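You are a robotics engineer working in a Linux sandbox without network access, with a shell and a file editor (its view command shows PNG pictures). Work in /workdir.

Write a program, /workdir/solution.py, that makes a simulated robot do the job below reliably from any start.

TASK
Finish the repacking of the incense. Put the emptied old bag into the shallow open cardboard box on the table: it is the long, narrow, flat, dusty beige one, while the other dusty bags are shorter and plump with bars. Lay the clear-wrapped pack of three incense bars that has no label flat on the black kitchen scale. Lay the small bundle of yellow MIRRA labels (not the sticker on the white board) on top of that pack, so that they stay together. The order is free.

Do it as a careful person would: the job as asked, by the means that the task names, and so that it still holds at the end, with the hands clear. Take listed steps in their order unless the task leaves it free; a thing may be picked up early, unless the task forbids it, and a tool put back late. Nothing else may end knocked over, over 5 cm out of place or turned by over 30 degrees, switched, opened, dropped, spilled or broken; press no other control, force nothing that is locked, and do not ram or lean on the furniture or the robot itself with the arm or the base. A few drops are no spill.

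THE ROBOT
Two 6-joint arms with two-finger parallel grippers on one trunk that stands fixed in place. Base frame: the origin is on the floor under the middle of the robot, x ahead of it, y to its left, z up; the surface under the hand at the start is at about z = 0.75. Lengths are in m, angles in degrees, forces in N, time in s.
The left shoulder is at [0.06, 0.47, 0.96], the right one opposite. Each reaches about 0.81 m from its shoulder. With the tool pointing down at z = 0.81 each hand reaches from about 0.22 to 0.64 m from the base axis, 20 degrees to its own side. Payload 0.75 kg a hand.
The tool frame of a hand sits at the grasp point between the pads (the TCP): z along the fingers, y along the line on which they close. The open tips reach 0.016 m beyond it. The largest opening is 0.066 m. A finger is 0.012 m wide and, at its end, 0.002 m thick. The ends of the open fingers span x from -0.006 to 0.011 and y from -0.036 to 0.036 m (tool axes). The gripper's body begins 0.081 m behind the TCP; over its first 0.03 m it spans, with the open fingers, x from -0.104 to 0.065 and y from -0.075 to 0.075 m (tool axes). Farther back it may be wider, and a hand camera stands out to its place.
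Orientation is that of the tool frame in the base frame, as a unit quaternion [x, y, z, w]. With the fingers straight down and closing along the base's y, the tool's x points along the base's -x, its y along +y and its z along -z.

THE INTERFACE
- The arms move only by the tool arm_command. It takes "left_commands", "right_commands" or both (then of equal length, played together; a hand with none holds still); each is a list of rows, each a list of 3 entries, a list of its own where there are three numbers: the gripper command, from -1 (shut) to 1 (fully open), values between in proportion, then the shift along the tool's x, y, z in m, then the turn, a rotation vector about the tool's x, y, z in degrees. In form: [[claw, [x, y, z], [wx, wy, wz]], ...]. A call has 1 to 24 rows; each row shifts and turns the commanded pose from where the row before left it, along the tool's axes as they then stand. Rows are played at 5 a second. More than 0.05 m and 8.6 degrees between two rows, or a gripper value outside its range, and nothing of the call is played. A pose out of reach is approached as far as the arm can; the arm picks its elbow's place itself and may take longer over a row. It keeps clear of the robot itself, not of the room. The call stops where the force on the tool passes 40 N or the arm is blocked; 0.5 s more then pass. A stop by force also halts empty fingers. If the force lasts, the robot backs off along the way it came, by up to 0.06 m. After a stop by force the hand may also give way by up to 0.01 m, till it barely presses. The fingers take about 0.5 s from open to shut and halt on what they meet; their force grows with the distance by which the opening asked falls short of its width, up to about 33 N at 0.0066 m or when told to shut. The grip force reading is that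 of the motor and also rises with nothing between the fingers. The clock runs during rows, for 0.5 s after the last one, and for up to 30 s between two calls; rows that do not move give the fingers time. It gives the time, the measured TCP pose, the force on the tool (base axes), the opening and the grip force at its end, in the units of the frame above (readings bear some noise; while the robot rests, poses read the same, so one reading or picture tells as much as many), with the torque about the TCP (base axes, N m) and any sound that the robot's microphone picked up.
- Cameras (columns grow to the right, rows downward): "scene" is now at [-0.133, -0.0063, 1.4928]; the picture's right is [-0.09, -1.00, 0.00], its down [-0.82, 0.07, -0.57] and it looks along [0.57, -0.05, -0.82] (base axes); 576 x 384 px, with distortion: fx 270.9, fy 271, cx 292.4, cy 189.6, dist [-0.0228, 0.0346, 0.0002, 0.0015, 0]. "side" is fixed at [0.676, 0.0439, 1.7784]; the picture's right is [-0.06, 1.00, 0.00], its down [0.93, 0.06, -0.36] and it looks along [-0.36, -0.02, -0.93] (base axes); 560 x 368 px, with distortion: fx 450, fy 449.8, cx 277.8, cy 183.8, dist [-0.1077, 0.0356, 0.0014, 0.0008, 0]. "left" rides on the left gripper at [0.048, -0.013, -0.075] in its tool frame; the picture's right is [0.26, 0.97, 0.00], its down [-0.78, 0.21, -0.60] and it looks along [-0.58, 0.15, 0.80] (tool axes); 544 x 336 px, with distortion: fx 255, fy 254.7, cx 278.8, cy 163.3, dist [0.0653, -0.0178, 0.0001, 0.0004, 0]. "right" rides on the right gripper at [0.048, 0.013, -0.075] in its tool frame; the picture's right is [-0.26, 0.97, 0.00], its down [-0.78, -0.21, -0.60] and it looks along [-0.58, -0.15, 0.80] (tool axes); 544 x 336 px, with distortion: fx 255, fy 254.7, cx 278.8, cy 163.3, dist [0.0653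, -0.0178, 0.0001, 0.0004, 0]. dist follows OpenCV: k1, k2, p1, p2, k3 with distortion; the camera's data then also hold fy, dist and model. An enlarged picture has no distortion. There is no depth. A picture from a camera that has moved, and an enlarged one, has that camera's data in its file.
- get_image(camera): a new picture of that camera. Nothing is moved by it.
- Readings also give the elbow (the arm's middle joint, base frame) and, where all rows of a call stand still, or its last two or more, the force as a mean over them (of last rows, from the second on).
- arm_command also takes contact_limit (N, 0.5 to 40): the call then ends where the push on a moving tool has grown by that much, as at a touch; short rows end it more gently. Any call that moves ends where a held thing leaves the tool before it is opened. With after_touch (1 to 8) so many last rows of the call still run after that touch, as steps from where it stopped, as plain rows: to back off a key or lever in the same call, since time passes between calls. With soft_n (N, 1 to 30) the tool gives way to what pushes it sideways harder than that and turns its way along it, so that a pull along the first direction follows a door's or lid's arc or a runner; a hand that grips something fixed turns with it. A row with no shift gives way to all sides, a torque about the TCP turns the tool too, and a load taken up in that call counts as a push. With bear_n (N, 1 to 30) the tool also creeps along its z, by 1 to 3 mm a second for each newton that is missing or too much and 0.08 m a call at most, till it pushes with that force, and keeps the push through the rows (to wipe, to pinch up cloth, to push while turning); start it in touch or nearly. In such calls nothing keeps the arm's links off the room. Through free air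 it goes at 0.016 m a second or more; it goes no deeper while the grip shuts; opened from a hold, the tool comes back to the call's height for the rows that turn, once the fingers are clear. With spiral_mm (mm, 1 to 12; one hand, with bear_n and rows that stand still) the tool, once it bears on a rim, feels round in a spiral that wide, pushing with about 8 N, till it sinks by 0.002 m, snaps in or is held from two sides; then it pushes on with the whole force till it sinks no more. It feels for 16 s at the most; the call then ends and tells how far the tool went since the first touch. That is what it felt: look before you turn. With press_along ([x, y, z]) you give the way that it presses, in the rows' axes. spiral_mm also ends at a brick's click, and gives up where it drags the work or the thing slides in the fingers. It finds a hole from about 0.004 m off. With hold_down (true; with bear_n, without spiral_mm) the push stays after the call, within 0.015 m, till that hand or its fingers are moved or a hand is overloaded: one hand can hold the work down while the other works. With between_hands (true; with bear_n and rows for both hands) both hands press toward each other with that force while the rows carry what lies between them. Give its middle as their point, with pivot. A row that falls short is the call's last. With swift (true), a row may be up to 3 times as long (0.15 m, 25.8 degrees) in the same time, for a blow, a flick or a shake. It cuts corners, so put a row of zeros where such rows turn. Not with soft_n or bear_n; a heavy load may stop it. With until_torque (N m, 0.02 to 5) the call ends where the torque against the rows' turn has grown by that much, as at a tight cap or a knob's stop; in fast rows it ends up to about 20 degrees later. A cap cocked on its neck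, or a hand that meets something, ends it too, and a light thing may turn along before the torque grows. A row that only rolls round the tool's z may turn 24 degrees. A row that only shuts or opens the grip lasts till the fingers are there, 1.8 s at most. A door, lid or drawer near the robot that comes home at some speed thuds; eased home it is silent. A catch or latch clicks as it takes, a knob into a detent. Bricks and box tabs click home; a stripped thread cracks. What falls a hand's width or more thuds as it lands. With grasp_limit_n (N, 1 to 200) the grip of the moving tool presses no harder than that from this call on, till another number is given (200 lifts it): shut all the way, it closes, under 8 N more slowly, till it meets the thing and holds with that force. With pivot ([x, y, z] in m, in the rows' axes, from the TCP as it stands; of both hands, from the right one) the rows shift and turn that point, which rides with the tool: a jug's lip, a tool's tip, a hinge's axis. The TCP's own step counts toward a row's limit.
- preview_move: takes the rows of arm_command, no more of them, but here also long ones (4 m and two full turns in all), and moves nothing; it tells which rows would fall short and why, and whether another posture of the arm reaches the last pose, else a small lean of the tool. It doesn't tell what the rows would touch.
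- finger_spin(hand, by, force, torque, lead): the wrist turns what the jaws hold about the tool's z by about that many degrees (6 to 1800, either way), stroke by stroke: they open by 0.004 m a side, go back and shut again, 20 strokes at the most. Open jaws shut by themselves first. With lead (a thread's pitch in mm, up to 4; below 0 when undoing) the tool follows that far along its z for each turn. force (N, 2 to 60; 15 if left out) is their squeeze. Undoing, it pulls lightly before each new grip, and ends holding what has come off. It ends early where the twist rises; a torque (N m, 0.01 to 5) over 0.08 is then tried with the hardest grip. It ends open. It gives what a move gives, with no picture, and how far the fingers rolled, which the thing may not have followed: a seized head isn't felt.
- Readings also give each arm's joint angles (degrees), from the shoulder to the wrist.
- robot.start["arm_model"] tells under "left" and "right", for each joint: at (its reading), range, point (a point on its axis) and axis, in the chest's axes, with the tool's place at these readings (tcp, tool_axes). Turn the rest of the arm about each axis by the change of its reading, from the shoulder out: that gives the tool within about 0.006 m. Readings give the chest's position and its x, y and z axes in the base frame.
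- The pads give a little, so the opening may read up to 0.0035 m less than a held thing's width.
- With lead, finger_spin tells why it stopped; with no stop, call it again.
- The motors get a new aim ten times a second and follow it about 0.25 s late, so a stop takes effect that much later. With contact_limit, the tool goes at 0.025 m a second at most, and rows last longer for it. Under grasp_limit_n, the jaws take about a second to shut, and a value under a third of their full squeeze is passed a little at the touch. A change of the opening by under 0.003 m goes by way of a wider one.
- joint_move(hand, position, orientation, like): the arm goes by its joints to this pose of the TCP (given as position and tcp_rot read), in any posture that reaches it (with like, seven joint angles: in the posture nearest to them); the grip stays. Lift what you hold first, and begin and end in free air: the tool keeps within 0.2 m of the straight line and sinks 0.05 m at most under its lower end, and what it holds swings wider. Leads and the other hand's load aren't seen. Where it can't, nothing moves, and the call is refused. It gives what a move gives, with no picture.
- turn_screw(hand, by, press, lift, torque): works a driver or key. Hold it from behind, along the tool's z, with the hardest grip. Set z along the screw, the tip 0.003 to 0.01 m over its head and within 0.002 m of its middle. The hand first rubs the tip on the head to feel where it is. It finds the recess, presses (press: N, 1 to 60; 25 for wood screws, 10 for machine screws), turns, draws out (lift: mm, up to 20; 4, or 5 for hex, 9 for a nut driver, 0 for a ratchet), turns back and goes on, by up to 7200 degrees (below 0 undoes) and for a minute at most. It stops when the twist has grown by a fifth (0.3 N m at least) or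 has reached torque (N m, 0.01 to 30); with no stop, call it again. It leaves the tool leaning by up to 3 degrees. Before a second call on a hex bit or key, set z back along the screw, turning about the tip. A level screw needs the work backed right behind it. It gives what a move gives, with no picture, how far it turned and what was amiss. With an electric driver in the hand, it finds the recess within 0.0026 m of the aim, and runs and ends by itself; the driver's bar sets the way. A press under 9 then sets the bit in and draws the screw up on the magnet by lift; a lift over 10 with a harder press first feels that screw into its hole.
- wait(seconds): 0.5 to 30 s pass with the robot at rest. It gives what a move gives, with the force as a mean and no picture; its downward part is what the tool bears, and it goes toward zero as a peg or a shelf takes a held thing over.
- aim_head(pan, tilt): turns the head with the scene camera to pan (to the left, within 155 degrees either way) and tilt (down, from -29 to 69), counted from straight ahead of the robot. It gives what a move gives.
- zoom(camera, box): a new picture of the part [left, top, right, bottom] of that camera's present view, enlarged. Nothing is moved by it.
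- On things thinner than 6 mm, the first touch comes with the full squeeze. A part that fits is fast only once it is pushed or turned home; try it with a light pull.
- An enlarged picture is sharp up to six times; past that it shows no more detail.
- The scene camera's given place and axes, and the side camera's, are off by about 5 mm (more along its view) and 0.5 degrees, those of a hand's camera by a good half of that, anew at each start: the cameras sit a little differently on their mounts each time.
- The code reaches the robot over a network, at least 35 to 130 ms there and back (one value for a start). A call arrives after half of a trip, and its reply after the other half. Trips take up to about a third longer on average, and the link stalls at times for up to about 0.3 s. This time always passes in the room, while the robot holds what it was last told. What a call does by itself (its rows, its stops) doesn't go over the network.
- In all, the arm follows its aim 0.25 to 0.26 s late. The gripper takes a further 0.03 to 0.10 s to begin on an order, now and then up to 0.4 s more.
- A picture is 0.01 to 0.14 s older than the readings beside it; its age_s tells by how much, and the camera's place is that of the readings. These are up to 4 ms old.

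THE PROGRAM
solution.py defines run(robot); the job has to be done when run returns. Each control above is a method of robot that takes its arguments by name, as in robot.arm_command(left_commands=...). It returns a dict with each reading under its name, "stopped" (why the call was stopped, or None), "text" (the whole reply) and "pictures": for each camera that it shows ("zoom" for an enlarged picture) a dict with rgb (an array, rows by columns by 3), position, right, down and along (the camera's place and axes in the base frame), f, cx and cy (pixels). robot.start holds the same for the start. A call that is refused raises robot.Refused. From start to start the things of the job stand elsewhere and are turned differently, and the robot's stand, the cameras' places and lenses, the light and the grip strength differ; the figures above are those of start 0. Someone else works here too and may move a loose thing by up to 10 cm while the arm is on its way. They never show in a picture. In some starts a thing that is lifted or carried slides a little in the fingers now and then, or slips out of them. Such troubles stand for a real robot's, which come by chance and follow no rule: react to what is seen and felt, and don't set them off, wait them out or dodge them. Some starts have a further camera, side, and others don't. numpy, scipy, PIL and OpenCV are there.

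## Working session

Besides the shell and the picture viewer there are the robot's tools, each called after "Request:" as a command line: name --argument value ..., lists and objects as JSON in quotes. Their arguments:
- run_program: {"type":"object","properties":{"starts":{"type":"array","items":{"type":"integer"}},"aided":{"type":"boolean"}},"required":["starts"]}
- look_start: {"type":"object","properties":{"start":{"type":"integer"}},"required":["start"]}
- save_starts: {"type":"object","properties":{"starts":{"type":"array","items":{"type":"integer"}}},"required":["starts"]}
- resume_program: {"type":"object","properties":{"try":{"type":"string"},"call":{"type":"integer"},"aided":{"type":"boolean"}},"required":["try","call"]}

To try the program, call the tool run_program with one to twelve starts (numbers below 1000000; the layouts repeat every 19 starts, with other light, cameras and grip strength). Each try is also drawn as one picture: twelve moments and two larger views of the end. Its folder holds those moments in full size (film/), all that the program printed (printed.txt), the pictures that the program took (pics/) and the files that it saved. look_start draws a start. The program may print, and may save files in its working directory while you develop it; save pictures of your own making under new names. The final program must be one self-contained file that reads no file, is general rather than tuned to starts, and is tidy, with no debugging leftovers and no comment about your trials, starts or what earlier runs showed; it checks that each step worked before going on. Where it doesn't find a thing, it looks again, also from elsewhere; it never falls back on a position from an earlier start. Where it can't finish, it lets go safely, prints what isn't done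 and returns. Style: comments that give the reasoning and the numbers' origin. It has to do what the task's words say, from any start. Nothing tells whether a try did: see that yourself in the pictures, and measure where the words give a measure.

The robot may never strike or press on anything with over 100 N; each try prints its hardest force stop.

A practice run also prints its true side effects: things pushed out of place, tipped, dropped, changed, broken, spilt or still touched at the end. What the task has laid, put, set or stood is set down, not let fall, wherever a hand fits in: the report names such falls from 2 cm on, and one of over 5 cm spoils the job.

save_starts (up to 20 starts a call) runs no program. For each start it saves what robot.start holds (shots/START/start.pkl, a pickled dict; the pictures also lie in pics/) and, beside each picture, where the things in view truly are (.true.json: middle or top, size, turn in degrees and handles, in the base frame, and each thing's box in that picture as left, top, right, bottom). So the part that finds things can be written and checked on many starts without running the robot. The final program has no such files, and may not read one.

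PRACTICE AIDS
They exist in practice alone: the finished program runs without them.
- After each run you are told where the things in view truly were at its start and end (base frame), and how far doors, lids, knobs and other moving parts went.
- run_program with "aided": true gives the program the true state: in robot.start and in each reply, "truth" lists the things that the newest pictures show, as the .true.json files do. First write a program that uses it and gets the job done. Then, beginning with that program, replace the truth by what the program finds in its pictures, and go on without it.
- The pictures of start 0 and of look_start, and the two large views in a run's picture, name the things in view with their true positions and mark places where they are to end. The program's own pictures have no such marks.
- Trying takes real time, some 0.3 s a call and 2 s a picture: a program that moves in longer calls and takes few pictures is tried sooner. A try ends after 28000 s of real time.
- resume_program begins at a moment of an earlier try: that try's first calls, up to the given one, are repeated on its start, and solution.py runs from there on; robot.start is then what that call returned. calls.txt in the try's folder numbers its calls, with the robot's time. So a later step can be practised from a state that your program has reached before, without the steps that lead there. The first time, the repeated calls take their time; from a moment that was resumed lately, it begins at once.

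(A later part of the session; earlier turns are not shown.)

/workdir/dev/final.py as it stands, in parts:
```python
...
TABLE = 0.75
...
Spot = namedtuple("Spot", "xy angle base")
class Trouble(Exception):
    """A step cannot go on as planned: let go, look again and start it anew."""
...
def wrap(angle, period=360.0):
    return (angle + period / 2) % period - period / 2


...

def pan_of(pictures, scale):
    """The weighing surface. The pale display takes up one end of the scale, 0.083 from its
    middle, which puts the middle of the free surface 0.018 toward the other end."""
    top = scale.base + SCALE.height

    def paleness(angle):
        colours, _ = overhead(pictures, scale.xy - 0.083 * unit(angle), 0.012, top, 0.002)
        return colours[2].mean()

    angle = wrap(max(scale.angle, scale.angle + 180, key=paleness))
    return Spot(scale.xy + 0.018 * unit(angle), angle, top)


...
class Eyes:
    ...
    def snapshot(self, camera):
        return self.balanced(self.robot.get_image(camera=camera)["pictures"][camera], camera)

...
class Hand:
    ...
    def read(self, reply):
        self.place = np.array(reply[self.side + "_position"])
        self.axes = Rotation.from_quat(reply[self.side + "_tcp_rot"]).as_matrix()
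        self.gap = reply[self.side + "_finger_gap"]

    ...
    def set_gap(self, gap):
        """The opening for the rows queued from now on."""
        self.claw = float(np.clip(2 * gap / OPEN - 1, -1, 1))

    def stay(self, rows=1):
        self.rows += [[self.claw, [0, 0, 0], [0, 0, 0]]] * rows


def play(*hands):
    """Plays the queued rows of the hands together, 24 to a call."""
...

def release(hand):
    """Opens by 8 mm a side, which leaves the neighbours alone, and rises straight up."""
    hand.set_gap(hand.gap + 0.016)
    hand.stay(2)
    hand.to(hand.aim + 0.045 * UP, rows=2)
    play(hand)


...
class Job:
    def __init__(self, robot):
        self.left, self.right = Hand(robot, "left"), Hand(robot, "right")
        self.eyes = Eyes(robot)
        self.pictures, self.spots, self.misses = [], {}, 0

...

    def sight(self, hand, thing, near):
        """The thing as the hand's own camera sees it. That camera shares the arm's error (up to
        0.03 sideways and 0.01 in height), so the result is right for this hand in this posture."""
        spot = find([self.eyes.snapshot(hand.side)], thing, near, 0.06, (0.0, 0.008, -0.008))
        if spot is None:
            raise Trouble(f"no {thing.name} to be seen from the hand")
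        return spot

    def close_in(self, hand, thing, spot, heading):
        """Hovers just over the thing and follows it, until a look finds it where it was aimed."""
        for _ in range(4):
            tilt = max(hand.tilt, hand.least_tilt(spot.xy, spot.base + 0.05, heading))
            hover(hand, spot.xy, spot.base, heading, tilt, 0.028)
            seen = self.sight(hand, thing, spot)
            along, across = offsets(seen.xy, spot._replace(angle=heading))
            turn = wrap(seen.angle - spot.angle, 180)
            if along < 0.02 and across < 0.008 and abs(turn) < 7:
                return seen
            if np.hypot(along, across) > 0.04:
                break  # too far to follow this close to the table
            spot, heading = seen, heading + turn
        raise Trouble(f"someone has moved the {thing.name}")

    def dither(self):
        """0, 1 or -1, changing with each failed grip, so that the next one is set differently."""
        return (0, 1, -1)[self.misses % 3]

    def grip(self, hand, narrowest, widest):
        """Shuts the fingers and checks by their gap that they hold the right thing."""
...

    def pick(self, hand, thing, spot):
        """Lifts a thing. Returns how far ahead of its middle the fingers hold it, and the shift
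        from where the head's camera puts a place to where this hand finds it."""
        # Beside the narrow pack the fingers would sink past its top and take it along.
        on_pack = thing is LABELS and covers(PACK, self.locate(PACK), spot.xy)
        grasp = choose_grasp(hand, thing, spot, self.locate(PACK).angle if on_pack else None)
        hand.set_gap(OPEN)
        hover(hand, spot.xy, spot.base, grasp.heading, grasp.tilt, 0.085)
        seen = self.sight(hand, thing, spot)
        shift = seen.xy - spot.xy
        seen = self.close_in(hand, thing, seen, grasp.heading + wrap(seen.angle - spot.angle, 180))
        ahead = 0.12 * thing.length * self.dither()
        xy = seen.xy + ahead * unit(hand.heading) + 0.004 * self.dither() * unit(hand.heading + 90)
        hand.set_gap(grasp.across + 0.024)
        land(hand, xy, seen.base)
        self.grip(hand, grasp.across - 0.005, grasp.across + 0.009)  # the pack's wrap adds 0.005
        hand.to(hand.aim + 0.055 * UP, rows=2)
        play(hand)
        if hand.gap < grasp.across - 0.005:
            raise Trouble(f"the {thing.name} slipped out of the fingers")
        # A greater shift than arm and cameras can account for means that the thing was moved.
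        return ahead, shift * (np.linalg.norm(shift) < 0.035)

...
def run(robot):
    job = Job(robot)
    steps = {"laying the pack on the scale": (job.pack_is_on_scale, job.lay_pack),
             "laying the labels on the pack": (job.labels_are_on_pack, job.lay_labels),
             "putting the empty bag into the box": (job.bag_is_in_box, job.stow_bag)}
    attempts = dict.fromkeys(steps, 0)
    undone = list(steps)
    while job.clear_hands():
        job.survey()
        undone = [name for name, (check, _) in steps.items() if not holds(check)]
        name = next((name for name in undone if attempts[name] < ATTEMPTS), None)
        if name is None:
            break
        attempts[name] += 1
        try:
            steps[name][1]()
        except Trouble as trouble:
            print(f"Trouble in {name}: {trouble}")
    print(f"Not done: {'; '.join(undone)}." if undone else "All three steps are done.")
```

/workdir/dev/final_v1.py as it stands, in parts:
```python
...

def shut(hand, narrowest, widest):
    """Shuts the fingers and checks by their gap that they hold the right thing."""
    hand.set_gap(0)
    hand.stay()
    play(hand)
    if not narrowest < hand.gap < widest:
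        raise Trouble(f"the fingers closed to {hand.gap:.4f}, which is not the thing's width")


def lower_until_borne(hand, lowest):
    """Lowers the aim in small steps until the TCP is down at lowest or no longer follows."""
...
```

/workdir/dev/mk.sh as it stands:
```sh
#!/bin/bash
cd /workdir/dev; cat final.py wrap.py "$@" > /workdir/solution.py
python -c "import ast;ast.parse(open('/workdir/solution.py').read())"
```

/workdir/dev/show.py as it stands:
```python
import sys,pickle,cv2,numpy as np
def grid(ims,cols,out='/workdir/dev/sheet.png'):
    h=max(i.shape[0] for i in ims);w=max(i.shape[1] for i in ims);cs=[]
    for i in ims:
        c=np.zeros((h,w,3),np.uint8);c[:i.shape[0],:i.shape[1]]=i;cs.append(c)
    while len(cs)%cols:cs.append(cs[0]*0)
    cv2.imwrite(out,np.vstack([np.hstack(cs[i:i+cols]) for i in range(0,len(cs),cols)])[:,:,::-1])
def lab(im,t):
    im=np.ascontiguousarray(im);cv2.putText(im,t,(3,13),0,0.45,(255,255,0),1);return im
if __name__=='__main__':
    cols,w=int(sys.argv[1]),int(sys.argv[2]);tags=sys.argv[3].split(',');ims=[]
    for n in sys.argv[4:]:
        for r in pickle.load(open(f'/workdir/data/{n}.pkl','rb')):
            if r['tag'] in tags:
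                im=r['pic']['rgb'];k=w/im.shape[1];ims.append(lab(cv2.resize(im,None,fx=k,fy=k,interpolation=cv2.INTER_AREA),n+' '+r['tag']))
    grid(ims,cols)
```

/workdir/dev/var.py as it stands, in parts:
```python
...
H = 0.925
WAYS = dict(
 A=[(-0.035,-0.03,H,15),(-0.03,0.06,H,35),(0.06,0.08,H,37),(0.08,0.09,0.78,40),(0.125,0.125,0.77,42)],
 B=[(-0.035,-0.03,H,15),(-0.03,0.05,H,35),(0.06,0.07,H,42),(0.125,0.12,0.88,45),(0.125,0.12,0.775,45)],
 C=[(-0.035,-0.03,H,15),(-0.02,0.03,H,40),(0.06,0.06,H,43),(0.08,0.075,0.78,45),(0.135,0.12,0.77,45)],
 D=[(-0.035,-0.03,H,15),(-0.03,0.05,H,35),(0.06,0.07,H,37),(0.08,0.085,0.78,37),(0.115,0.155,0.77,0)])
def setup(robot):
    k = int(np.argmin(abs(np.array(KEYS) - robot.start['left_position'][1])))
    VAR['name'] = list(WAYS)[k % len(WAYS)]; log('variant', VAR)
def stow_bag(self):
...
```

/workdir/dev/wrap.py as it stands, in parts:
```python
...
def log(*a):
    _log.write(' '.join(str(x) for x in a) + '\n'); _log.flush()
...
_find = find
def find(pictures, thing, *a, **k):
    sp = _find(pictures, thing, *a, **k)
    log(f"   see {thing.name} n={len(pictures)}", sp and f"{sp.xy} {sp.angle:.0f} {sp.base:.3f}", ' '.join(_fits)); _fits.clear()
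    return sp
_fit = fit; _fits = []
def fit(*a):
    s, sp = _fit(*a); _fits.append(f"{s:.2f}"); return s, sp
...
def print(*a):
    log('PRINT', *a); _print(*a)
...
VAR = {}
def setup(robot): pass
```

```bash
cd /workdir; python - <<'E'
s=open('dev/final.py').read()
def rep(a,b):
    global s
    assert s.count(a)==1,(s.count(a),a)
    s=s.replace(a,b)
a=s.index('def find(pictures'); b=s.index('def pan_of')
s=s[:a]+'''def find(pictures, thing, near=None, reach=0.5):
    """The thing's spot, or None: anywhere on the table, or within reach and 30 degrees of near."""
    anywhere = Spot(np.array([0.5, 0.0]), 0.0, TABLE)
    score, spot = fit(pictures, thing, near or anywhere, reach, 30 if near else 90)
    return spot if score > thing.least else None


'''+s[b:]
a=s.index('    def sight('); b=s.index('    def close_in(')
s=s[:a]+'''    def sight(self, hand, thing, near):
        """The thing as the hand's own camera sees it. That camera shares the arm's error of up
        to 0.03, so the result is right for this hand in this posture.

        From so close, the error in height changes the thing's size: three heights are tried,
        with a bias to the nominal one. The hand's shadow pales the colours, and there is little
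        to mistake the thing for, so a lower score will do than in a search of the whole table."""
        pictures = [self.eyes.snapshot(hand.side)]
        fits = [fit(pictures, thing, near._replace(base=near.base + rise), 0.06, 30)
                for rise in (0.0, 0.008, -0.008)]
        score, spot = max(fits, key=lambda fit: fit[0] - 5 * abs(fit[1].base - near.base))
        if score < 0.6 * thing.least:
            raise Trouble(f"no {thing.name} to be seen from the hand")
        return spot._replace(base=near.base)

'''+s[b:]
a=s.index('    def dither('); b=s.index('    def pick(')
s=s[:a]+'''    def dither(self):
        """0, 1 or -1, changing after each trouble, so that the next look and grip differ."""
        return (0, 1, -1)[self.troubles % 3]

'''+s[b:]
rep('def release(hand):','''def shut(hand, narrowest, widest):
    """Shuts the fingers and checks by their gap that they hold the right thing."""
    hand.set_gap(0)
    hand.stay()
    play(hand)
    if not narrowest < hand.gap < widest:
        raise Trouble(f"the fingers closed to {hand.gap:.4f}, which is not the thing's width")


def release(hand):''')
s=s.replace('self.grip(hand,','shut(hand,').replace('self.misses','self.troubles')
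rep("grasp.heading, grasp.tilt, 0.085)","grasp.heading, grasp.tilt, 0.085 + 0.02 * self.dither())")
rep('''            print(f"Trouble in {name}: {trouble}")''','''            job.troubles += 1
            print(f"Trouble in {name}: {trouble}")''')
open('dev/final.py','w').write(s)

s=open('dev/wrap.py').read()
rep("_fit = fit; _fits = []","""_sight = Job.sight
def _s(self, hand, thing, near):
    sp = None
    try: sp = _sight(self, hand, thing, near); return sp
    finally: log(f"   sight {thing.name}", sp and f"{sp.xy} {sp.angle:.0f} {sp.base:.3f}", ' '.join(_fits)); _fits.clear()
Job.sight = _s
_fit = fit; _fits = []""")
open('dev/wrap.py','w').write(s)

s=open('dev/var.py').read()
a=s.index('WAYS = '); b=s.index('def setup')
s=s[:a]+'''WAYS = dict(
 B=[(-0.035,-0.03,H,15),(-0.03,0.05,H,35),(0.06,0.07,H,42),(0.125,0.12,0.88,45),(0.125,0.12,0.775,45)],
 E=[(-0.035,-0.03,H,15),(-0.03,0.05,H,35),(0.06,0.07,H,42),(0.11,0.105,0.88,45),(0.11,0.105,0.775,45)],
 F=[(-0.035,-0.03,H,15),(-0.03,0.05,H,25),(0.06,0.08,H,5),(0.115,0.135,0.87,-35),(0.115,0.135,0.775,-35)],
 D=[(-0.035,-0.03,H,15),(-0.03,0.05,H,35),(0.06,0.07,H,37),(0.08,0.085,0.78,37),(0.11,0.15,0.77,-5)])
Job.pack_is_on_scale = Job.labels_are_on_pack = lambda self: True
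ATTEMPTS = 2
'''+s[b:]
open('dev/var.py','w').write(s)
E
dev/mk.sh var.py
```

```text
(no output)
```

Request:
run_program --starts '[100,101,102,103,108,109,110,111,112,113,114,115]' --aided true

```text
start 100: the program ran to its end; ended at 33 s after 27 calls; force stops 0; side effects: none; picture: runs/022_start100/film.png
truly, at the start (base frame, m): empty dusty bag middle [0.504, 0.067, 0.756]; order box top [0.418, 0.226, 0.756], turned -89.0 degrees; unlabelled incense pack middle [0.36, -0.135, 0.756], turned 94.0 degrees; kitchen scale pan top [0.468, -0.3, 0.768], turned -90.0 degrees; bundle of mirra labels middle [0.626, -0.117, 0.755], turned -89.0 degrees; kitchen scale middle [0.45, -0.3, 0.759], turned -90.0 degrees; kitchen scale tare button middle [0.364, -0.355, 0.769], slid to -0.0 (shut 0.0, open 0.002); open order box middle [0.418, 0.226, 0.787], turned -89.0 degrees; label slip middle [0.479, 0.065, 0.751], its own corners [[0.455, 0.074, 0.751], [0.456, 0.053, 0.751], [0.504, 0.057, 0.751], [0.502, 0.078, 0.751]], 100% lying open; packing tape roll middle [0.387, -0.471, 0.774], turned -90.0 degrees; sealed bundle of cellophane bags middle [0.404, 0.421, 0.752], its own corners [[0.294, 0.518, 0.753], [0.261, 0.456, 0.753], [0.514, 0.325, 0.752], [0.547, 0.387, 0.753]], 100% lying open; new cellophane bag middle [0.399, 0.427, 0.755]
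truly, at the end (base frame, m): empty dusty bag middle [0.412, 0.214, 0.811]; order box top [0.417, 0.226, 0.757], turned -89.0 degrees; unlabelled incense pack middle [0.36, -0.135, 0.756], turned 94.0 degrees; kitchen scale pan top [0.468, -0.3, 0.768], turned -90.0 degrees; bundle of mirra labels middle [0.626, -0.117, 0.755], turned -89.0 degrees; packing tape roll middle [0.387, -0.471, 0.774], turned -90.0 degrees; kitchen scale tare button middle [0.364, -0.355, 0.769], slid to -0.0 (shut 0.0, open 0.002); new cellophane bag middle [0.399, 0.427, 0.755]; sealed bundle of cellophane bags middle [0.404, 0.421, 0.752], its own corners [[0.294, 0.518, 0.753], [0.261, 0.456, 0.753], [0.514, 0.325, 0.752], [0.547, 0.387, 0.753]], 100% lying open; crumpled empty bag middle [0.398, 0.553, 0.762]; crumpled empty bag middle [0.459, 0.482, 0.757]; kitchen scale middle [0.45, -0.3, 0.759], turned -90.0 degrees; open order box middle [0.417, 0.226, 0.788], turned -89.0 degrees; label slip middle [0.329, 0.184, 0.773], its own corners [[0.306, 0.179, 0.762], [0.315, 0.163, 0.772], [0.352, 0.19, 0.784], [0.344, 0.206, 0.774]], 99% lying open; mobile phone middle [0.525, -0.565, 0.754], turned -82.0 degrees; new cellophane bag middle [0.438, -0.675, 0.75]
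truly, parts that move: kitchen scale tare button slides from 0 (shut) to 2 (open) mm: -0 at the start, -0 to -0 on the way, -0 at the end
All three steps are done.

start 101: the program ran to its end; ended at 29 s after 27 calls; force stops 0; side effects: none; picture: runs/022_start101/film.png
truly, at the start (base frame, m): empty dusty bag middle [0.504, 0.066, 0.756]; order box top [0.418, 0.226, 0.756], turned -89.0 degrees; unlabelled incense pack middle [0.384, -0.078, 0.756], turned 66.0 degrees; kitchen scale pan top [0.468, -0.3, 0.768], turned -90.0 degrees; bundle of mirra labels middle [0.561, -0.073, 0.755], turned -55.0 degrees; open order box middle [0.418, 0.226, 0.787], turned -89.0 degrees; label slip middle [0.479, 0.065, 0.751], its own corners [[0.455, 0.074, 0.751], [0.456, 0.053, 0.751], [0.504, 0.057, 0.751], [0.502, 0.077, 0.751]], 100% lying open; kitchen scale tare button middle [0.364, -0.355, 0.769], slid to -0.0 (shut 0.0, open 0.002); kitchen scale middle [0.45, -0.3, 0.759], turned -90.0 degrees; sealed bundle of cellophane bags middle [0.404, 0.421, 0.752], its own corners [[0.294, 0.518, 0.753], [0.262, 0.456, 0.753], [0.514, 0.324, 0.752], [0.547, 0.387, 0.753]], 100% lying open; new cellophane bag middle [0.399, 0.427, 0.755]; crumpled empty bag middle [0.459, 0.482, 0.757]; packing tape roll middle [0.387, -0.471, 0.774], turned -90.0 degrees; dark brown glass tumbler middle [0.66, 0.375, 0.825], turned -90.0 degrees; pino incense bar middle [0.69, 0.055, 0.756], turned -82.0 degrees
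truly, at the end (base frame, m): empty dusty bag middle [0.436, 0.242, 0.812]; order box top [0.417, 0.227, 0.756], turned -89.0 degrees; unlabelled incense pack middle [0.384, -0.078, 0.756], turned 66.0 degrees; kitchen scale pan top [0.468, -0.3, 0.768], turned -90.0 degrees; bundle of mirra labels middle [0.561, -0.073, 0.755], turned -55.0 degrees; packing tape roll middle [0.387, -0.471, 0.774], turned -90.0 degrees; kitchen scale tare button middle [0.364, -0.355, 0.769], slid to -0.0 (shut 0.0, open 0.002); new cellophane bag middle [0.399, 0.427, 0.755]; sealed bundle of cellophane bags middle [0.404, 0.421, 0.752], its own corners [[0.294, 0.518, 0.753], [0.262, 0.456, 0.753], [0.514, 0.325, 0.752], [0.547, 0.387, 0.753]], 100% lying open; crumpled empty bag middle [0.398, 0.552, 0.762]; crumpled empty bag middle [0.459, 0.482, 0.757]; label slip middle [0.342, 0.273, 0.765], its own corners [[0.322, 0.289, 0.758], [0.317, 0.269, 0.758], [0.362, 0.258, 0.772], [0.367, 0.278, 0.772]], 100% lying open; kitchen scale middle [0.45, -0.3, 0.759], turned -90.0 degrees; open order box middle [0.417, 0.226, 0.787], turned -89.0 degrees; mobile phone middle [0.525, -0.565, 0.754], turned -82.0 degrees; new cellophane bag middle [0.438, -0.675, 0.75]
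truly, parts that move: kitchen scale tare button slides from 0 (shut) to 2 (open) mm: -0 at the start, -0 to -0 on the way, -0 at the end
All three steps are done.

start 102: the program ran to its end; ended at 45 s after 35 calls; force stops 12, the hardest at 40 N; side effects: order box was pushed out of place; bag pino bar2 was pushed out of place; bag pino bar1 was pushed out of place; old bag is still touched; bag pino bar2 does not stay where it was left; picture: runs/022_start102/film.png
truly, at the start (base frame, m): empty dusty bag middle [0.504, 0.066, 0.756]; order box top [0.418, 0.226, 0.756], turned -89.0 degrees; unlabelled incense pack middle [0.403, -0.077, 0.756], turned -54.0 degrees; kitchen scale pan top [0.468, -0.3, 0.768], turned -90.0 degrees; bundle of mirra labels middle [0.545, -0.071, 0.755], turned 111.0 degrees; open order box middle [0.418, 0.226, 0.787], turned -89.0 degrees; kitchen scale tare button middle [0.364, -0.355, 0.769], slid to -0.0 (shut 0.0, open 0.002); kitchen scale middle [0.45, -0.3, 0.759], turned -90.0 degrees; label slip middle [0.479, 0.065, 0.751], its own corners [[0.455, 0.074, 0.751], [0.456, 0.053, 0.751], [0.504, 0.057, 0.751], [0.502, 0.077, 0.751]], 100% lying open; packing tape roll middle [0.387, -0.471, 0.774], turned -90.0 degrees; sealed bundle of cellophane bags middle [0.404, 0.421, 0.752], its own corners [[0.294, 0.518, 0.753], [0.262, 0.456, 0.753], [0.514, 0.324, 0.752], [0.547, 0.387, 0.753]], 100% lying open; new cellophane bag middle [0.399, 0.427, 0.755]
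truly, at the end (base frame, m): empty dusty bag middle [0.425, 0.221, 0.813]; order box top [0.403, 0.231, 0.781], turned -78.0 degrees; unlabelled incense pack middle [0.403, -0.077, 0.756], turned -54.0 degrees; kitchen scale pan top [0.468, -0.3, 0.768], turned -90.0 degrees; bundle of mirra labels middle [0.545, -0.071, 0.755], turned 111.0 degrees; open order box middle [0.405, 0.227, 0.811], turned -78.0 degrees; pino incense bar middle [0.505, 0.272, 0.832], turned -163.0 degrees; label slip middle [0.379, 0.187, 0.789], its own corners [[0.356, 0.181, 0.778], [0.37, 0.165, 0.778], [0.402, 0.192, 0.801], [0.389, 0.208, 0.8]], 100% lying open; dusty pino bag middle [0.565, 0.208, 0.835]; pino incense bar middle [0.572, 0.206, 0.847], turned -100.0 degrees; pino label slip middle [0.605, 0.181, 0.83], its own corners [[0.585, 0.191, 0.849], [0.581, 0.189, 0.816], [0.625, 0.171, 0.81], [0.631, 0.178, 0.843]], 35% lying open; sealed bundle of cellophane bags middle [0.406, 0.419, 0.754], its own corners [[0.297, 0.517, 0.753], [0.264, 0.456, 0.753], [0.514, 0.325, 0.752], [0.543, 0.379, 0.757]], 100% lying open; new cellophane bag middle [0.399, 0.429, 0.757]; crumpled empty bag middle [0.459, 0.482, 0.757]; dark brown glass tumbler middle [0.66, 0.375, 0.825], turned -90.0 degrees; tape strip middle [0.25, 0.086, 0.75], turned -96.0 degrees
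truly, parts that move: kitchen scale tare button slides from 0 (shut) to 2 (open) mm: -0 at the start, -0 to -0 on the way, -0 at the end
Trouble in putting the empty bag into the box: stopped in row 2 (left hand): the force on the tool passed its limit at 40 N (the readings are from after the stop); the commanded pose is now the measured one
Trouble in drawing the arms back: stopped in row 5 (left hand): the force on the tool passed its limit at 40 N (the readings are from after the stop); the commanded pose is now the measured one
Trouble in drawing the arms back: stopped in row 3 (left hand): the force on the tool passed its limit at 40 N (the readings are from after the stop); the commanded pose is now the measured one
Trouble in drawing the arms back: stopped in row 3 (left hand): the force on the tool passed its limit at 40 N (the readings are from after the stop); the commanded pose is now the measured one
Trouble in drawing the arms back: stopped in row 3 (left hand): the force on the tool passed its limit at 40 N (the readings are from after the stop); the commanded pose is now the measured one
Not done: putting the empty bag into the box.

start 103: the program ran to its end; ended at 42 s after 41 calls; force stops 3, the hardest at 51 N; side effects: none; picture: runs/022_start103/film.png
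truly, at the start (base frame, m): empty dusty bag middle [0.504, 0.116, 0.756]; order box top [0.418, 0.276, 0.756], turned -89.0 degrees; unlabelled incense pack middle [0.417, -0.047, 0.756], turned 97.0 degrees; kitchen scale pan top [0.468, -0.25, 0.768], turned -90.0 degrees; bundle of mirra labels middle [0.46, 0.035, 0.755], turned -143.0 degrees; kitchen scale middle [0.45, -0.25, 0.759], turned -90.0 degrees; kitchen scale tare button middle [0.364, -0.305, 0.769], slid to -0.0 (shut 0.0, open 0.002); open order box middle [0.418, 0.276, 0.787], turned -89.0 degrees; label slip middle [0.479, 0.115, 0.751], its own corners [[0.455, 0.124, 0.751], [0.456, 0.103, 0.751], [0.504, 0.107, 0.751], [0.502, 0.127, 0.751]], 100% lying open; packing tape roll middle [0.387, -0.421, 0.774], turned -90.0 degrees; sealed bundle of cellophane bags middle [0.404, 0.471, 0.752], its own corners [[0.294, 0.568, 0.753], [0.262, 0.506, 0.753], [0.514, 0.374, 0.752], [0.547, 0.437, 0.753]], 100% lying open; new cellophane bag middle [0.399, 0.477, 0.755]; mobile phone middle [0.525, -0.515, 0.754], turned -82.0 degrees; wide copal incense bar middle [0.743, -0.174, 0.756], turned -83.0 degrees; pino incense bar middle [0.691, 0.105, 0.756], turned -82.0 degrees
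truly, at the end (base frame, m): empty dusty bag middle [0.401, 0.319, 0.77]; order box top [0.417, 0.277, 0.756], turned -89.0 degrees; unlabelled incense pack middle [0.417, -0.047, 0.756], turned 97.0 degrees; kitchen scale pan top [0.468, -0.25, 0.768], turned -90.0 degrees; bundle of mirra labels middle [0.46, 0.035, 0.755], turned -143.0 degrees; packing tape roll middle [0.387, -0.421, 0.774], turned -90.0 degrees; label slip middle [0.322, 0.341, 0.763], its own corners [[0.303, 0.359, 0.765], [0.296, 0.339, 0.767], [0.341, 0.323, 0.761], [0.348, 0.343, 0.76]], 100% lying open; new cellophane bag middle [0.399, 0.477, 0.755]; sealed bundle of cellophane bags middle [0.404, 0.471, 0.752], its own corners [[0.294, 0.568, 0.753], [0.262, 0.506, 0.753], [0.514, 0.374, 0.752], [0.547, 0.437, 0.753]], 100% lying open; kitchen scale tare button middle [0.364, -0.305, 0.769], slid to -0.0 (shut 0.0, open 0.002); crumpled empty bag middle [0.398, 0.602, 0.762]; crumpled empty bag middle [0.459, 0.532, 0.757]; open order box middle [0.417, 0.276, 0.787], turned -89.0 degrees; new cellophane bag middle [0.438, -0.625, 0.75]; mobile phone middle [0.525, -0.515, 0.754], turned -82.0 degrees; kitchen scale middle [0.45, -0.25, 0.759], turned -90.0 degrees
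truly, parts that move: kitchen scale tare button slides from 0 (shut) to 2 (open) mm: -0 at the start, -0 to -0 on the way, -0 at the end
Trouble in putting the empty bag into the box: stopped in row 3 (left hand): the force on the tool passed its limit at 51 N (the readings are from after the stop); the commanded pose is now the measured one
Trouble in drawing the arms back: stopped in row 1 (left hand): the force on the tool passed its limit at 40 N (the readings are from after the stop); the commanded pose is now the measured one
All three steps are done.

start 108: the program ran to its end; ended at 31 s after 27 calls; force stops 0; side effects: none; picture: runs/022_start108/film.png
truly, at the start (base frame, m): empty dusty bag middle [0.504, 0.066, 0.756]; order box top [0.418, 0.226, 0.756], turned -89.0 degrees; unlabelled incense pack middle [0.361, -0.134, 0.756], turned -84.0 degrees; kitchen scale pan top [0.468, -0.3, 0.768], turned -90.0 degrees; bundle of mirra labels middle [0.59, -0.117, 0.755], turned -73.0 degrees; open order box middle [0.418, 0.226, 0.787], turned -89.0 degrees; label slip middle [0.479, 0.065, 0.751], its own corners [[0.455, 0.074, 0.751], [0.456, 0.053, 0.751], [0.504, 0.057, 0.751], [0.502, 0.077, 0.751]], 100% lying open; kitchen scale tare button middle [0.364, -0.355, 0.769], slid to -0.0 (shut 0.0, open 0.002); kitchen scale middle [0.45, -0.3, 0.759], turned -90.0 degrees; packing tape roll middle [0.387, -0.471, 0.774], turned -90.0 degrees; sealed bundle of cellophane bags middle [0.404, 0.421, 0.752], its own corners [[0.294, 0.518, 0.753], [0.262, 0.456, 0.753], [0.514, 0.324, 0.752], [0.547, 0.387, 0.753]], 100% lying open; new cellophane bag middle [0.399, 0.427, 0.755]
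truly, at the end (base frame, m): empty dusty bag middle [0.402, 0.261, 0.794]; order box top [0.408, 0.228, 0.756], turned -88.0 degrees; unlabelled incense pack middle [0.361, -0.134, 0.756], turned -84.0 degrees; kitchen scale pan top [0.468, -0.3, 0.768], turned -90.0 degrees; bundle of mirra labels middle [0.59, -0.117, 0.755], turned -73.0 degrees; packing tape roll middle [0.387, -0.471, 0.774], turned -90.0 degrees; kitchen scale tare button middle [0.364, -0.355, 0.769], slid to -0.0 (shut 0.0, open 0.002); new cellophane bag middle [0.399, 0.427, 0.755]; sealed bundle of cellophane bags middle [0.404, 0.421, 0.752], its own corners [[0.294, 0.518, 0.753], [0.262, 0.456, 0.753], [0.514, 0.324, 0.752], [0.547, 0.386, 0.753]], 100% lying open; crumpled empty bag middle [0.398, 0.552, 0.762]; label slip middle [0.314, 0.295, 0.759], its own corners [[0.294, 0.312, 0.759], [0.288, 0.292, 0.759], [0.333, 0.277, 0.759], [0.34, 0.297, 0.759]], 100% lying open; crumpled empty bag middle [0.459, 0.482, 0.757]; kitchen scale middle [0.45, -0.3, 0.759], turned -90.0 degrees; open order box middle [0.408, 0.227, 0.787], turned -88.0 degrees; mobile phone middle [0.525, -0.565, 0.754], turned -82.0 degrees; new cellophane bag middle [0.438, -0.675, 0.75]
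truly, parts that move: kitchen scale tare button slides from 0 (shut) to 2 (open) mm: -0 at the start, -0 to -0 on the way, -0 at the end
All three steps are done.

start 109: the program ran to its end; ended at 41 s after 39 calls; force stops 1, the hardest at 40 N; side effects: none; picture: runs/022_start109/film.png
truly, at the start (base frame, m): empty dusty bag middle [0.504, 0.066, 0.756]; order box top [0.418, 0.226, 0.756], turned -89.0 degrees; unlabelled incense pack middle [0.45, -0.063, 0.756], turned 171.0 degrees; kitchen scale pan top [0.468, -0.3, 0.768], turned -90.0 degrees; bundle of mirra labels middle [0.584, -0.116, 0.755], turned 140.0 degrees; open order box middle [0.418, 0.226, 0.787], turned -89.0 degrees; label slip middle [0.479, 0.065, 0.751], its own corners [[0.455, 0.074, 0.751], [0.456, 0.053, 0.751], [0.504, 0.057, 0.751], [0.502, 0.077, 0.751]], 100% lying open; kitchen scale middle [0.45, -0.3, 0.759], turned -90.0 degrees; kitchen scale tare button middle [0.364, -0.355, 0.769], slid to -0.0 (shut 0.0, open 0.002); sealed bundle of cellophane bags middle [0.404, 0.421, 0.752], its own corners [[0.294, 0.518, 0.753], [0.262, 0.456, 0.753], [0.514, 0.324, 0.752], [0.547, 0.387, 0.753]], 100% lying open; new cellophane bag middle [0.399, 0.427, 0.755]; packing tape roll middle [0.387, -0.471, 0.774], turned -90.0 degrees; pino incense bar middle [0.69, 0.055, 0.756], turned -82.0 degrees; pino incense bar middle [0.695, 0.039, 0.756], turned -82.0 degrees; dusty pino bag middle [0.705, 0.049, 0.757]
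truly, at the end (base frame, m): empty dusty bag middle [0.442, 0.235, 0.833]; order box top [0.417, 0.228, 0.756], turned -88.0 degrees; unlabelled incense pack middle [0.45, -0.063, 0.756], turned 171.0 degrees; kitchen scale pan top [0.468, -0.3, 0.768], turned -90.0 degrees; bundle of mirra labels middle [0.584, -0.116, 0.755], turned 140.0 degrees; packing tape roll middle [0.387, -0.471, 0.774], turned -90.0 degrees; kitchen scale tare button middle [0.364, -0.355, 0.769], slid to -0.0 (shut 0.0, open 0.002); new cellophane bag middle [0.399, 0.427, 0.755]; crumpled empty bag middle [0.398, 0.552, 0.762]; sealed bundle of cellophane bags middle [0.404, 0.421, 0.752], its own corners [[0.294, 0.518, 0.753], [0.262, 0.456, 0.753], [0.514, 0.325, 0.752], [0.547, 0.387, 0.753]], 100% lying open; crumpled empty bag middle [0.459, 0.482, 0.757]; label slip middle [0.349, 0.249, 0.773], its own corners [[0.331, 0.263, 0.759], [0.327, 0.242, 0.761], [0.366, 0.236, 0.787], [0.371, 0.256, 0.785]], 95% lying open; kitchen scale middle [0.45, -0.3, 0.759], turned -90.0 degrees; open order box middle [0.417, 0.228, 0.787], turned -88.0 degrees; mobile phone middle [0.525, -0.565, 0.754], turned -82.0 degrees; new cellophane bag middle [0.438, -0.675, 0.75]
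truly, parts that move: kitchen scale tare button slides from 0 (shut) to 2 (open) mm: -0 at the start, -0 to -0 on the way, -0 at the end
Trouble in putting the empty bag into the box: stopped in row 1 (left hand): the force on the tool passed its limit at 40 N (the readings are from after the stop); the commanded pose is now the measured one
All three steps are done.

start 110: the program ran to its end; ended at 32 s after 28 calls; force stops 0; side effects: none; picture: runs/022_start110/film.png
truly, at the start (base frame, m): empty dusty bag middle [0.554, 0.117, 0.756]; order box top [0.456, 0.272, 0.756], turned -92.0 degrees; unlabelled incense pack middle [0.454, -0.057, 0.756], turned -38.0 degrees; kitchen scale pan top [0.518, -0.25, 0.768], turned -90.0 degrees; bundle of mirra labels middle [0.638, -0.105, 0.755], turned -2.0 degrees; open order box middle [0.456, 0.272, 0.787], turned -92.0 degrees; kitchen scale tare button middle [0.414, -0.305, 0.769], slid to -0.0 (shut 0.0, open 0.002); label slip middle [0.529, 0.115, 0.751], its own corners [[0.505, 0.124, 0.751], [0.506, 0.103, 0.751], [0.554, 0.107, 0.751], [0.552, 0.128, 0.751]], 100% lying open; kitchen scale middle [0.5, -0.25, 0.759], turned -90.0 degrees; packing tape roll middle [0.437, -0.421, 0.774], turned -90.0 degrees; sealed bundle of cellophane bags middle [0.454, 0.471, 0.752], its own corners [[0.344, 0.568, 0.753], [0.311, 0.506, 0.753], [0.564, 0.375, 0.752], [0.597, 0.437, 0.753]], 100% lying open; new cellophane bag middle [0.449, 0.477, 0.755]; crumpled empty bag middle [0.509, 0.532, 0.757]; pino incense bar middle [0.74, 0.105, 0.756], turned -82.0 degrees
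truly, at the end (base frame, m): empty dusty bag middle [0.465, 0.275, 0.818]; order box top [0.451, 0.28, 0.756], turned -90.0 degrees; unlabelled incense pack middle [0.454, -0.057, 0.756], turned -38.0 degrees; kitchen scale pan top [0.518, -0.25, 0.768], turned -90.0 degrees; bundle of mirra labels middle [0.638, -0.105, 0.755], turned -2.0 degrees; packing tape roll middle [0.437, -0.421, 0.774], turned -90.0 degrees; new cellophane bag middle [0.449, 0.477, 0.755]; sealed bundle of cellophane bags middle [0.454, 0.471, 0.752], its own corners [[0.344, 0.568, 0.753], [0.311, 0.506, 0.753], [0.564, 0.375, 0.752], [0.597, 0.437, 0.753]], 100% lying open; kitchen scale tare button middle [0.414, -0.305, 0.769], slid to -0.0 (shut 0.0, open 0.002); crumpled empty bag middle [0.448, 0.603, 0.762]; open order box middle [0.451, 0.279, 0.787], turned -90.0 degrees; label slip middle [0.377, 0.239, 0.767], its own corners [[0.354, 0.238, 0.756], [0.364, 0.22, 0.756], [0.401, 0.24, 0.779], [0.39, 0.258, 0.779]], 100% lying open; crumpled empty bag middle [0.509, 0.532, 0.757]; new cellophane bag middle [0.488, -0.625, 0.75]; kitchen scale middle [0.5, -0.25, 0.759], turned -90.0 degrees; mobile phone middle [0.575, -0.515, 0.754], turned -82.0 degrees
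truly, parts that move: kitchen scale tare button slides from 0 (shut) to 2 (open) mm: -0 at the start, -0 to -0 on the way, -0 at the end
All three steps are done.

start 111: the program ran to its end; ended at 33 s after 28 calls; force stops 1, the hardest at 40 N; side effects: bag pino bar2 was pushed out of place; bag pino bar1 was pushed out of place; bag pino was pushed out of place; picture: runs/022_start111/film.png
truly, at the start (base frame, m): empty dusty bag middle [0.554, 0.067, 0.756]; order box top [0.468, 0.226, 0.756], turned -89.0 degrees; unlabelled incense pack middle [0.438, -0.093, 0.756], turned -106.0 degrees; kitchen scale pan top [0.518, -0.3, 0.768], turned -90.0 degrees; bundle of mirra labels middle [0.63, -0.118, 0.755], turned -166.0 degrees; open order box middle [0.468, 0.226, 0.787], turned -89.0 degrees; label slip middle [0.529, 0.065, 0.751], its own corners [[0.505, 0.074, 0.751], [0.506, 0.053, 0.751], [0.554, 0.057, 0.751], [0.552, 0.078, 0.751]], 100% lying open; kitchen scale tare button middle [0.414, -0.355, 0.769], slid to -0.0 (shut 0.0, open 0.002); kitchen scale middle [0.5, -0.3, 0.759], turned -90.0 degrees; sealed bundle of cellophane bags middle [0.454, 0.421, 0.752], its own corners [[0.344, 0.518, 0.753], [0.311, 0.456, 0.753], [0.564, 0.325, 0.752], [0.597, 0.387, 0.753]], 100% lying open; new cellophane bag middle [0.449, 0.427, 0.755]
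truly, at the end (base frame, m): empty dusty bag middle [0.511, 0.262, 0.812]; order box top [0.41, 0.252, 0.757], turned -81.0 degrees; unlabelled incense pack middle [0.438, -0.093, 0.756], turned -106.0 degrees; kitchen scale pan top [0.518, -0.3, 0.768], turned -90.0 degrees; bundle of mirra labels middle [0.63, -0.118, 0.755], turned -166.0 degrees; packing tape roll middle [0.437, -0.471, 0.774], turned -90.0 degrees; kitchen scale tare button middle [0.414, -0.355, 0.769], slid to -0.0 (shut 0.0, open 0.002); new cellophane bag middle [0.449, 0.438, 0.755]; sealed bundle of cellophane bags middle [0.454, 0.421, 0.752], its own corners [[0.344, 0.518, 0.753], [0.311, 0.456, 0.753], [0.564, 0.325, 0.753], [0.596, 0.387, 0.753]], 100% lying open; crumpled empty bag middle [0.448, 0.553, 0.762]; label slip middle [0.502, 0.266, 0.836], its own corners [[0.478, 0.258, 0.829], [0.494, 0.245, 0.822], [0.526, 0.273, 0.844], [0.511, 0.288, 0.847]], 100% lying open; open order box middle [0.41, 0.252, 0.788], turned -81.0 degrees; crumpled empty bag middle [0.508, 0.483, 0.756]; kitchen scale middle [0.5, -0.3, 0.759], turned -90.0 degrees; new cellophane bag middle [0.488, -0.675, 0.75]; mobile phone middle [0.575, -0.565, 0.754], turned -82.0 degrees
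truly, parts that move: kitchen scale tare button slides from 0 (shut) to 2 (open) mm: -0 at the start, -0 to -0 on the way, -0 at the end
All three steps are done.

start 112: the program ran to its end; ended at 31 s after 27 calls; force stops 0; side effects: none; picture: runs/022_start112/film.png
truly, at the start (base frame, m): empty dusty bag middle [0.504, 0.067, 0.756]; order box top [0.418, 0.226, 0.756], turned -89.0 degrees; unlabelled incense pack middle [0.373, -0.108, 0.756], turned 0.0 degrees; kitchen scale pan top [0.468, -0.3, 0.768], turned -90.0 degrees; bundle of mirra labels middle [0.626, -0.227, 0.755], turned -9.0 degrees; label slip middle [0.479, 0.065, 0.751], its own corners [[0.455, 0.074, 0.751], [0.456, 0.053, 0.751], [0.504, 0.057, 0.751], [0.502, 0.078, 0.751]], 100% lying open; open order box middle [0.418, 0.226, 0.787], turned -89.0 degrees; kitchen scale tare button middle [0.364, -0.355, 0.769], slid to -0.0 (shut 0.0, open 0.002); kitchen scale middle [0.45, -0.3, 0.759], turned -90.0 degrees; packing tape roll middle [0.387, -0.471, 0.774], turned -90.0 degrees; pino incense bar middle [0.69, 0.055, 0.756], turned -82.0 degrees; pino incense bar middle [0.695, 0.04, 0.756], turned -82.0 degrees; dusty pino bag middle [0.705, 0.049, 0.757]; sealed bundle of cellophane bags middle [0.404, 0.421, 0.752], its own corners [[0.294, 0.518, 0.753], [0.261, 0.456, 0.753], [0.514, 0.325, 0.752], [0.547, 0.387, 0.753]], 100% lying open
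truly, at the end (base frame, m): empty dusty bag middle [0.407, 0.261, 0.791]; order box top [0.409, 0.231, 0.757], turned -88.0 degrees; unlabelled incense pack middle [0.373, -0.108, 0.756], turned 0.0 degrees; kitchen scale pan top [0.468, -0.3, 0.768], turned -90.0 degrees; bundle of mirra labels middle [0.626, -0.227, 0.755], turned -9.0 degrees; packing tape roll middle [0.387, -0.471, 0.774], turned -90.0 degrees; kitchen scale tare button middle [0.364, -0.355, 0.769], slid to -0.0 (shut 0.0, open 0.002); new cellophane bag middle [0.399, 0.428, 0.755]; sealed bundle of cellophane bags middle [0.404, 0.421, 0.752], its own corners [[0.294, 0.518, 0.753], [0.261, 0.456, 0.753], [0.514, 0.325, 0.752], [0.546, 0.387, 0.753]], 100% lying open; crumpled empty bag middle [0.398, 0.553, 0.762]; crumpled empty bag middle [0.459, 0.482, 0.757]; label slip middle [0.386, 0.268, 0.767], its own corners [[0.37, 0.289, 0.768], [0.361, 0.273, 0.758], [0.402, 0.247, 0.765], [0.408, 0.262, 0.777]], 98% lying open; kitchen scale middle [0.45, -0.3, 0.759], turned -90.0 degrees; open order box middle [0.409, 0.231, 0.788], turned -88.0 degrees; mobile phone middle [0.525, -0.565, 0.754], turned -82.0 degrees; new cellophane bag middle [0.438, -0.675, 0.75]
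truly, parts that move: kitchen scale tare button slides from 0 (shut) to 2 (open) mm: -0 at the start, -0 to -0 on the way, -0 at the end
All three steps are done.

start 113: the program ran to its end; ended at 28 s after 27 calls; force stops 0; side effects: none; picture: runs/022_start113/film.png
truly, at the start (base frame, m): empty dusty bag middle [0.504, 0.067, 0.756]; order box top [0.418, 0.226, 0.756], turned -89.0 degrees; unlabelled incense pack middle [0.35, -0.104, 0.756], turned 110.0 degrees; kitchen scale pan top [0.468, -0.3, 0.768], turned -90.0 degrees; bundle of mirra labels middle [0.619, -0.182, 0.755], turned 106.0 degrees; open order box middle [0.418, 0.226, 0.787], turned -89.0 degrees; kitchen scale tare button middle [0.364, -0.355, 0.769], slid to -0.0 (shut 0.0, open 0.002); kitchen scale middle [0.45, -0.3, 0.759], turned -90.0 degrees; label slip middle [0.479, 0.065, 0.751], its own corners [[0.455, 0.074, 0.751], [0.456, 0.053, 0.751], [0.504, 0.057, 0.751], [0.502, 0.078, 0.751]], 100% lying open; packing tape roll middle [0.387, -0.471, 0.774], turned -90.0 degrees
truly, at the end (base frame, m): empty dusty bag middle [0.424, 0.227, 0.807]; order box top [0.413, 0.229, 0.756], turned -88.0 degrees; unlabelled incense pack middle [0.35, -0.104, 0.756], turned 110.0 degrees; kitchen scale pan top [0.468, -0.3, 0.768], turned -90.0 degrees; bundle of mirra labels middle [0.619, -0.182, 0.755], turned 106.0 degrees; packing tape roll middle [0.387, -0.471, 0.774], turned -90.0 degrees; kitchen scale tare button middle [0.364, -0.355, 0.769], slid to -0.0 (shut 0.0, open 0.002); new cellophane bag middle [0.399, 0.427, 0.755]; sealed bundle of cellophane bags middle [0.404, 0.421, 0.752], its own corners [[0.294, 0.518, 0.753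], [0.261, 0.456, 0.753], [0.514, 0.325, 0.752], [0.547, 0.387, 0.753]], 100% lying open; crumpled empty bag middle [0.398, 0.553, 0.762]; crumpled empty bag middle [0.459, 0.482, 0.757]; label slip middle [0.4, 0.237, 0.789], its own corners [[0.382, 0.255, 0.783], [0.379, 0.236, 0.773], [0.417, 0.218, 0.796], [0.42, 0.237, 0.806]], 92% lying open; kitchen scale middle [0.45, -0.3, 0.759], turned -90.0 degrees; open order box middle [0.413, 0.229, 0.787], turned -88.0 degrees; mobile phone middle [0.525, -0.565, 0.754], turned -82.0 degrees; new cellophane bag middle [0.438, -0.675, 0.75]
truly, parts that move: kitchen scale tare button slides from 0 (shut) to 2 (open) mm: -0 at the start, -0 to -0 on the way, -0 at the end
All three steps are done.

start 114: the program ran to its end; ended at 33 s after 27 calls; force stops 0; side effects: none; picture: runs/022_start114/film.png
truly, at the start (base frame, m): empty dusty bag middle [0.504, 0.117, 0.756]; order box top [0.418, 0.276, 0.756], turned -89.0 degrees; unlabelled incense pack middle [0.353, -0.04, 0.756], turned 58.0 degrees; kitchen scale pan top [0.468, -0.25, 0.768], turned -90.0 degrees; bundle of mirra labels middle [0.555, -0.006, 0.755], turned 30.0 degrees; open order box middle [0.418, 0.276, 0.787], turned -89.0 degrees; label slip middle [0.479, 0.115, 0.751], its own corners [[0.455, 0.124, 0.751], [0.456, 0.103, 0.751], [0.504, 0.107, 0.751], [0.502, 0.128, 0.751]], 100% lying open; kitchen scale tare button middle [0.364, -0.305, 0.769], slid to -0.0 (shut 0.0, open 0.002); kitchen scale middle [0.45, -0.25, 0.759], turned -90.0 degrees; sealed bundle of cellophane bags middle [0.404, 0.471, 0.752], its own corners [[0.294, 0.568, 0.753], [0.261, 0.506, 0.753], [0.514, 0.375, 0.752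], [0.547, 0.437, 0.753]], 100% lying open; new cellophane bag middle [0.399, 0.477, 0.755]; dark brown glass tumbler middle [0.66, 0.425, 0.825], turned -90.0 degrees; packing tape roll middle [0.387, -0.421, 0.774], turned -90.0 degrees
truly, at the end (base frame, m): empty dusty bag middle [0.421, 0.268, 0.807]; order box top [0.413, 0.281, 0.756], turned -87.0 degrees; unlabelled incense pack middle [0.353, -0.04, 0.756], turned 58.0 degrees; kitchen scale pan top [0.468, -0.25, 0.768], turned -90.0 degrees; bundle of mirra labels middle [0.555, -0.006, 0.755], turned 30.0 degrees; packing tape roll middle [0.387, -0.421, 0.774], turned -90.0 degrees; new cellophane bag middle [0.399, 0.479, 0.755]; sealed bundle of cellophane bags middle [0.404, 0.471, 0.752], its own corners [[0.294, 0.568, 0.753], [0.261, 0.506, 0.753], [0.514, 0.375, 0.752], [0.546, 0.437, 0.753]], 100% lying open; kitchen scale tare button middle [0.364, -0.305, 0.769], slid to -0.0 (shut 0.0, open 0.002); label slip middle [0.384, 0.262, 0.792], its own corners [[0.361, 0.255, 0.782], [0.375, 0.24, 0.781], [0.408, 0.268, 0.802], [0.394, 0.283, 0.801]], 100% lying open; crumpled empty bag middle [0.398, 0.603, 0.762]; crumpled empty bag middle [0.459, 0.532, 0.757]; open order box middle [0.413, 0.28, 0.787], turned -87.0 degrees; new cellophane bag middle [0.438, -0.625, 0.75]; mobile phone middle [0.525, -0.515, 0.754], turned -82.0 degrees; kitchen scale middle [0.45, -0.25, 0.759], turned -90.0 degrees
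truly, parts that move: kitchen scale tare button slides from 0 (shut) to 2 (open) mm: -0 at the start, -0 to -0 on the way, -0 at the end
All three steps are done.

start 115: the program ran to its end; ended at 31 s after 28 calls; force stops 0; side effects: none; picture: runs/022_start115/film.png
truly, at the start (base frame, m): empty dusty bag middle [0.504, 0.066, 0.756]; order box top [0.418, 0.226, 0.756], turned -89.0 degrees; unlabelled incense pack middle [0.436, -0.121, 0.756], turned 84.0 degrees; kitchen scale pan top [0.468, -0.3, 0.768], turned -90.0 degrees; bundle of mirra labels middle [0.474, 0.001, 0.755], turned 24.0 degrees; open order box middle [0.418, 0.226, 0.787], turned -89.0 degrees; label slip middle [0.479, 0.065, 0.751], its own corners [[0.455, 0.074, 0.751], [0.456, 0.053, 0.751], [0.504, 0.057, 0.751], [0.502, 0.077, 0.751]], 100% lying open; kitchen scale tare button middle [0.364, -0.355, 0.769], slid to -0.0 (shut 0.0, open 0.002); kitchen scale middle [0.45, -0.3, 0.759], turned -90.0 degrees; pino incense bar middle [0.69, 0.055, 0.756], turned -82.0 degrees; pino incense bar middle [0.695, 0.039, 0.756], turned -82.0 degrees; sealed bundle of cellophane bags middle [0.404, 0.421, 0.752], its own corners [[0.294, 0.518, 0.753], [0.262, 0.456, 0.753], [0.514, 0.324, 0.752], [0.547, 0.387, 0.753]], 100% lying open; new cellophane bag middle [0.399, 0.427, 0.755]; dusty pino bag middle [0.705, 0.049, 0.757]
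truly, at the end (base frame, m): empty dusty bag middle [0.416, 0.246, 0.812]; order box top [0.362, 0.247, 0.757], turned -82.0 degrees; unlabelled incense pack middle [0.436, -0.121, 0.756], turned 84.0 degrees; kitchen scale pan top [0.468, -0.3, 0.768], turned -90.0 degrees; bundle of mirra labels middle [0.474, 0.001, 0.755], turned 24.0 degrees; packing tape roll middle [0.387, -0.471, 0.774], turned -90.0 degrees; kitchen scale tare button middle [0.364, -0.355, 0.769], slid to -0.0 (shut 0.0, open 0.002); new cellophane bag middle [0.4, 0.435, 0.755]; sealed bundle of cellophane bags middle [0.404, 0.421, 0.752], its own corners [[0.294, 0.518, 0.753], [0.262, 0.456, 0.753], [0.514, 0.324, 0.753], [0.547, 0.386, 0.753]], 100% lying open; crumpled empty bag middle [0.398, 0.552, 0.762]; crumpled empty bag middle [0.458, 0.482, 0.756]; open order box middle [0.362, 0.246, 0.788], turned -82.0 degrees; label slip middle [0.315, 0.222, 0.775], its own corners [[0.29, 0.225, 0.769], [0.299, 0.209, 0.759], [0.341, 0.222, 0.778], [0.332, 0.236, 0.788]], 88% lying open; kitchen scale middle [0.45, -0.3, 0.759], turned -90.0 degrees; mobile phone middle [0.525, -0.565, 0.754], turned -82.0 degrees; new cellophane bag middle [0.438, -0.675, 0.75]
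truly, parts that move: kitchen scale tare button slides from 0 (shut) to 2 (open) mm: -0 at the start, -0 to -0 on the way, -0 at the end
All three steps are done.
```

```bash
cd /workdir; python dev/ends.py 022 4 420 | sed 's/pack.*|//'
```

```text
100 B t 26.6  mid (128,91,61) top 100 (18,70,93) (25,92,89) (229,23,36) (237,56,18) pino None str 0.243
101 E t 22.5  mid (103,118,62) top 108 (-13,83,82) (6,51,106) (211,183,9) (225,143,7) pino None str 0.237
102 F t 41.0  mid (104,92,63) top 108 (-8,96,86) (-8,103,88) (193,37,29) (213,52,23) pino (-29,51,85) str 0.008
103 D t 35.7  mid (138,146,20) top 55 (67,135,24) (76,77,28) (249,151,8) (249,194,9) pino None str 0.276
108 B t 23.6  mid (127,137,44) top 82 (9,135,59) (12,98,81) (240,200,11) (249,158,8) pino None str 0.241
109 E t 34.9  mid (97,109,83) top 124 (-21,114,115) (-15,76,107) (205,146,7) (216,106,12) pino (-158,-85,7) str 0.232
110 F t 24.7  mid (108,99,68) top 106 (-5,96,78) (-2,129,59) (201,29,5) (224,65,6) pino None str 0.247
111 D t 26.0  mid (21,97,62) top 104 (-54,76,32) (-8,138,90) (128,47,40) (128,47,40) pino None str 0.16
112 B t 23.9  mid (123,133,41) top 82 (11,90,78) (12,133,74) (232,207,36) (249,177,12) pino (-166,-89,7) str 0.246
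113 E t 22.0  mid (112,100,57) top 105 (-6,70,87) (12,33,103) (234,164,38) (239,135,7) pino None str 0.239
114 F t 26.6  mid (115,90,57) top 107 (0,94,83) (29,117,84) (203,11,5) (232,42,5) pino None str 0.267
115 D t 24.2  mid (69,95,62) top 92 (-41,66,80) (-31,99,56) (190,72,6) (202,107,29) pino (-189,-139,7) str 0.228
```

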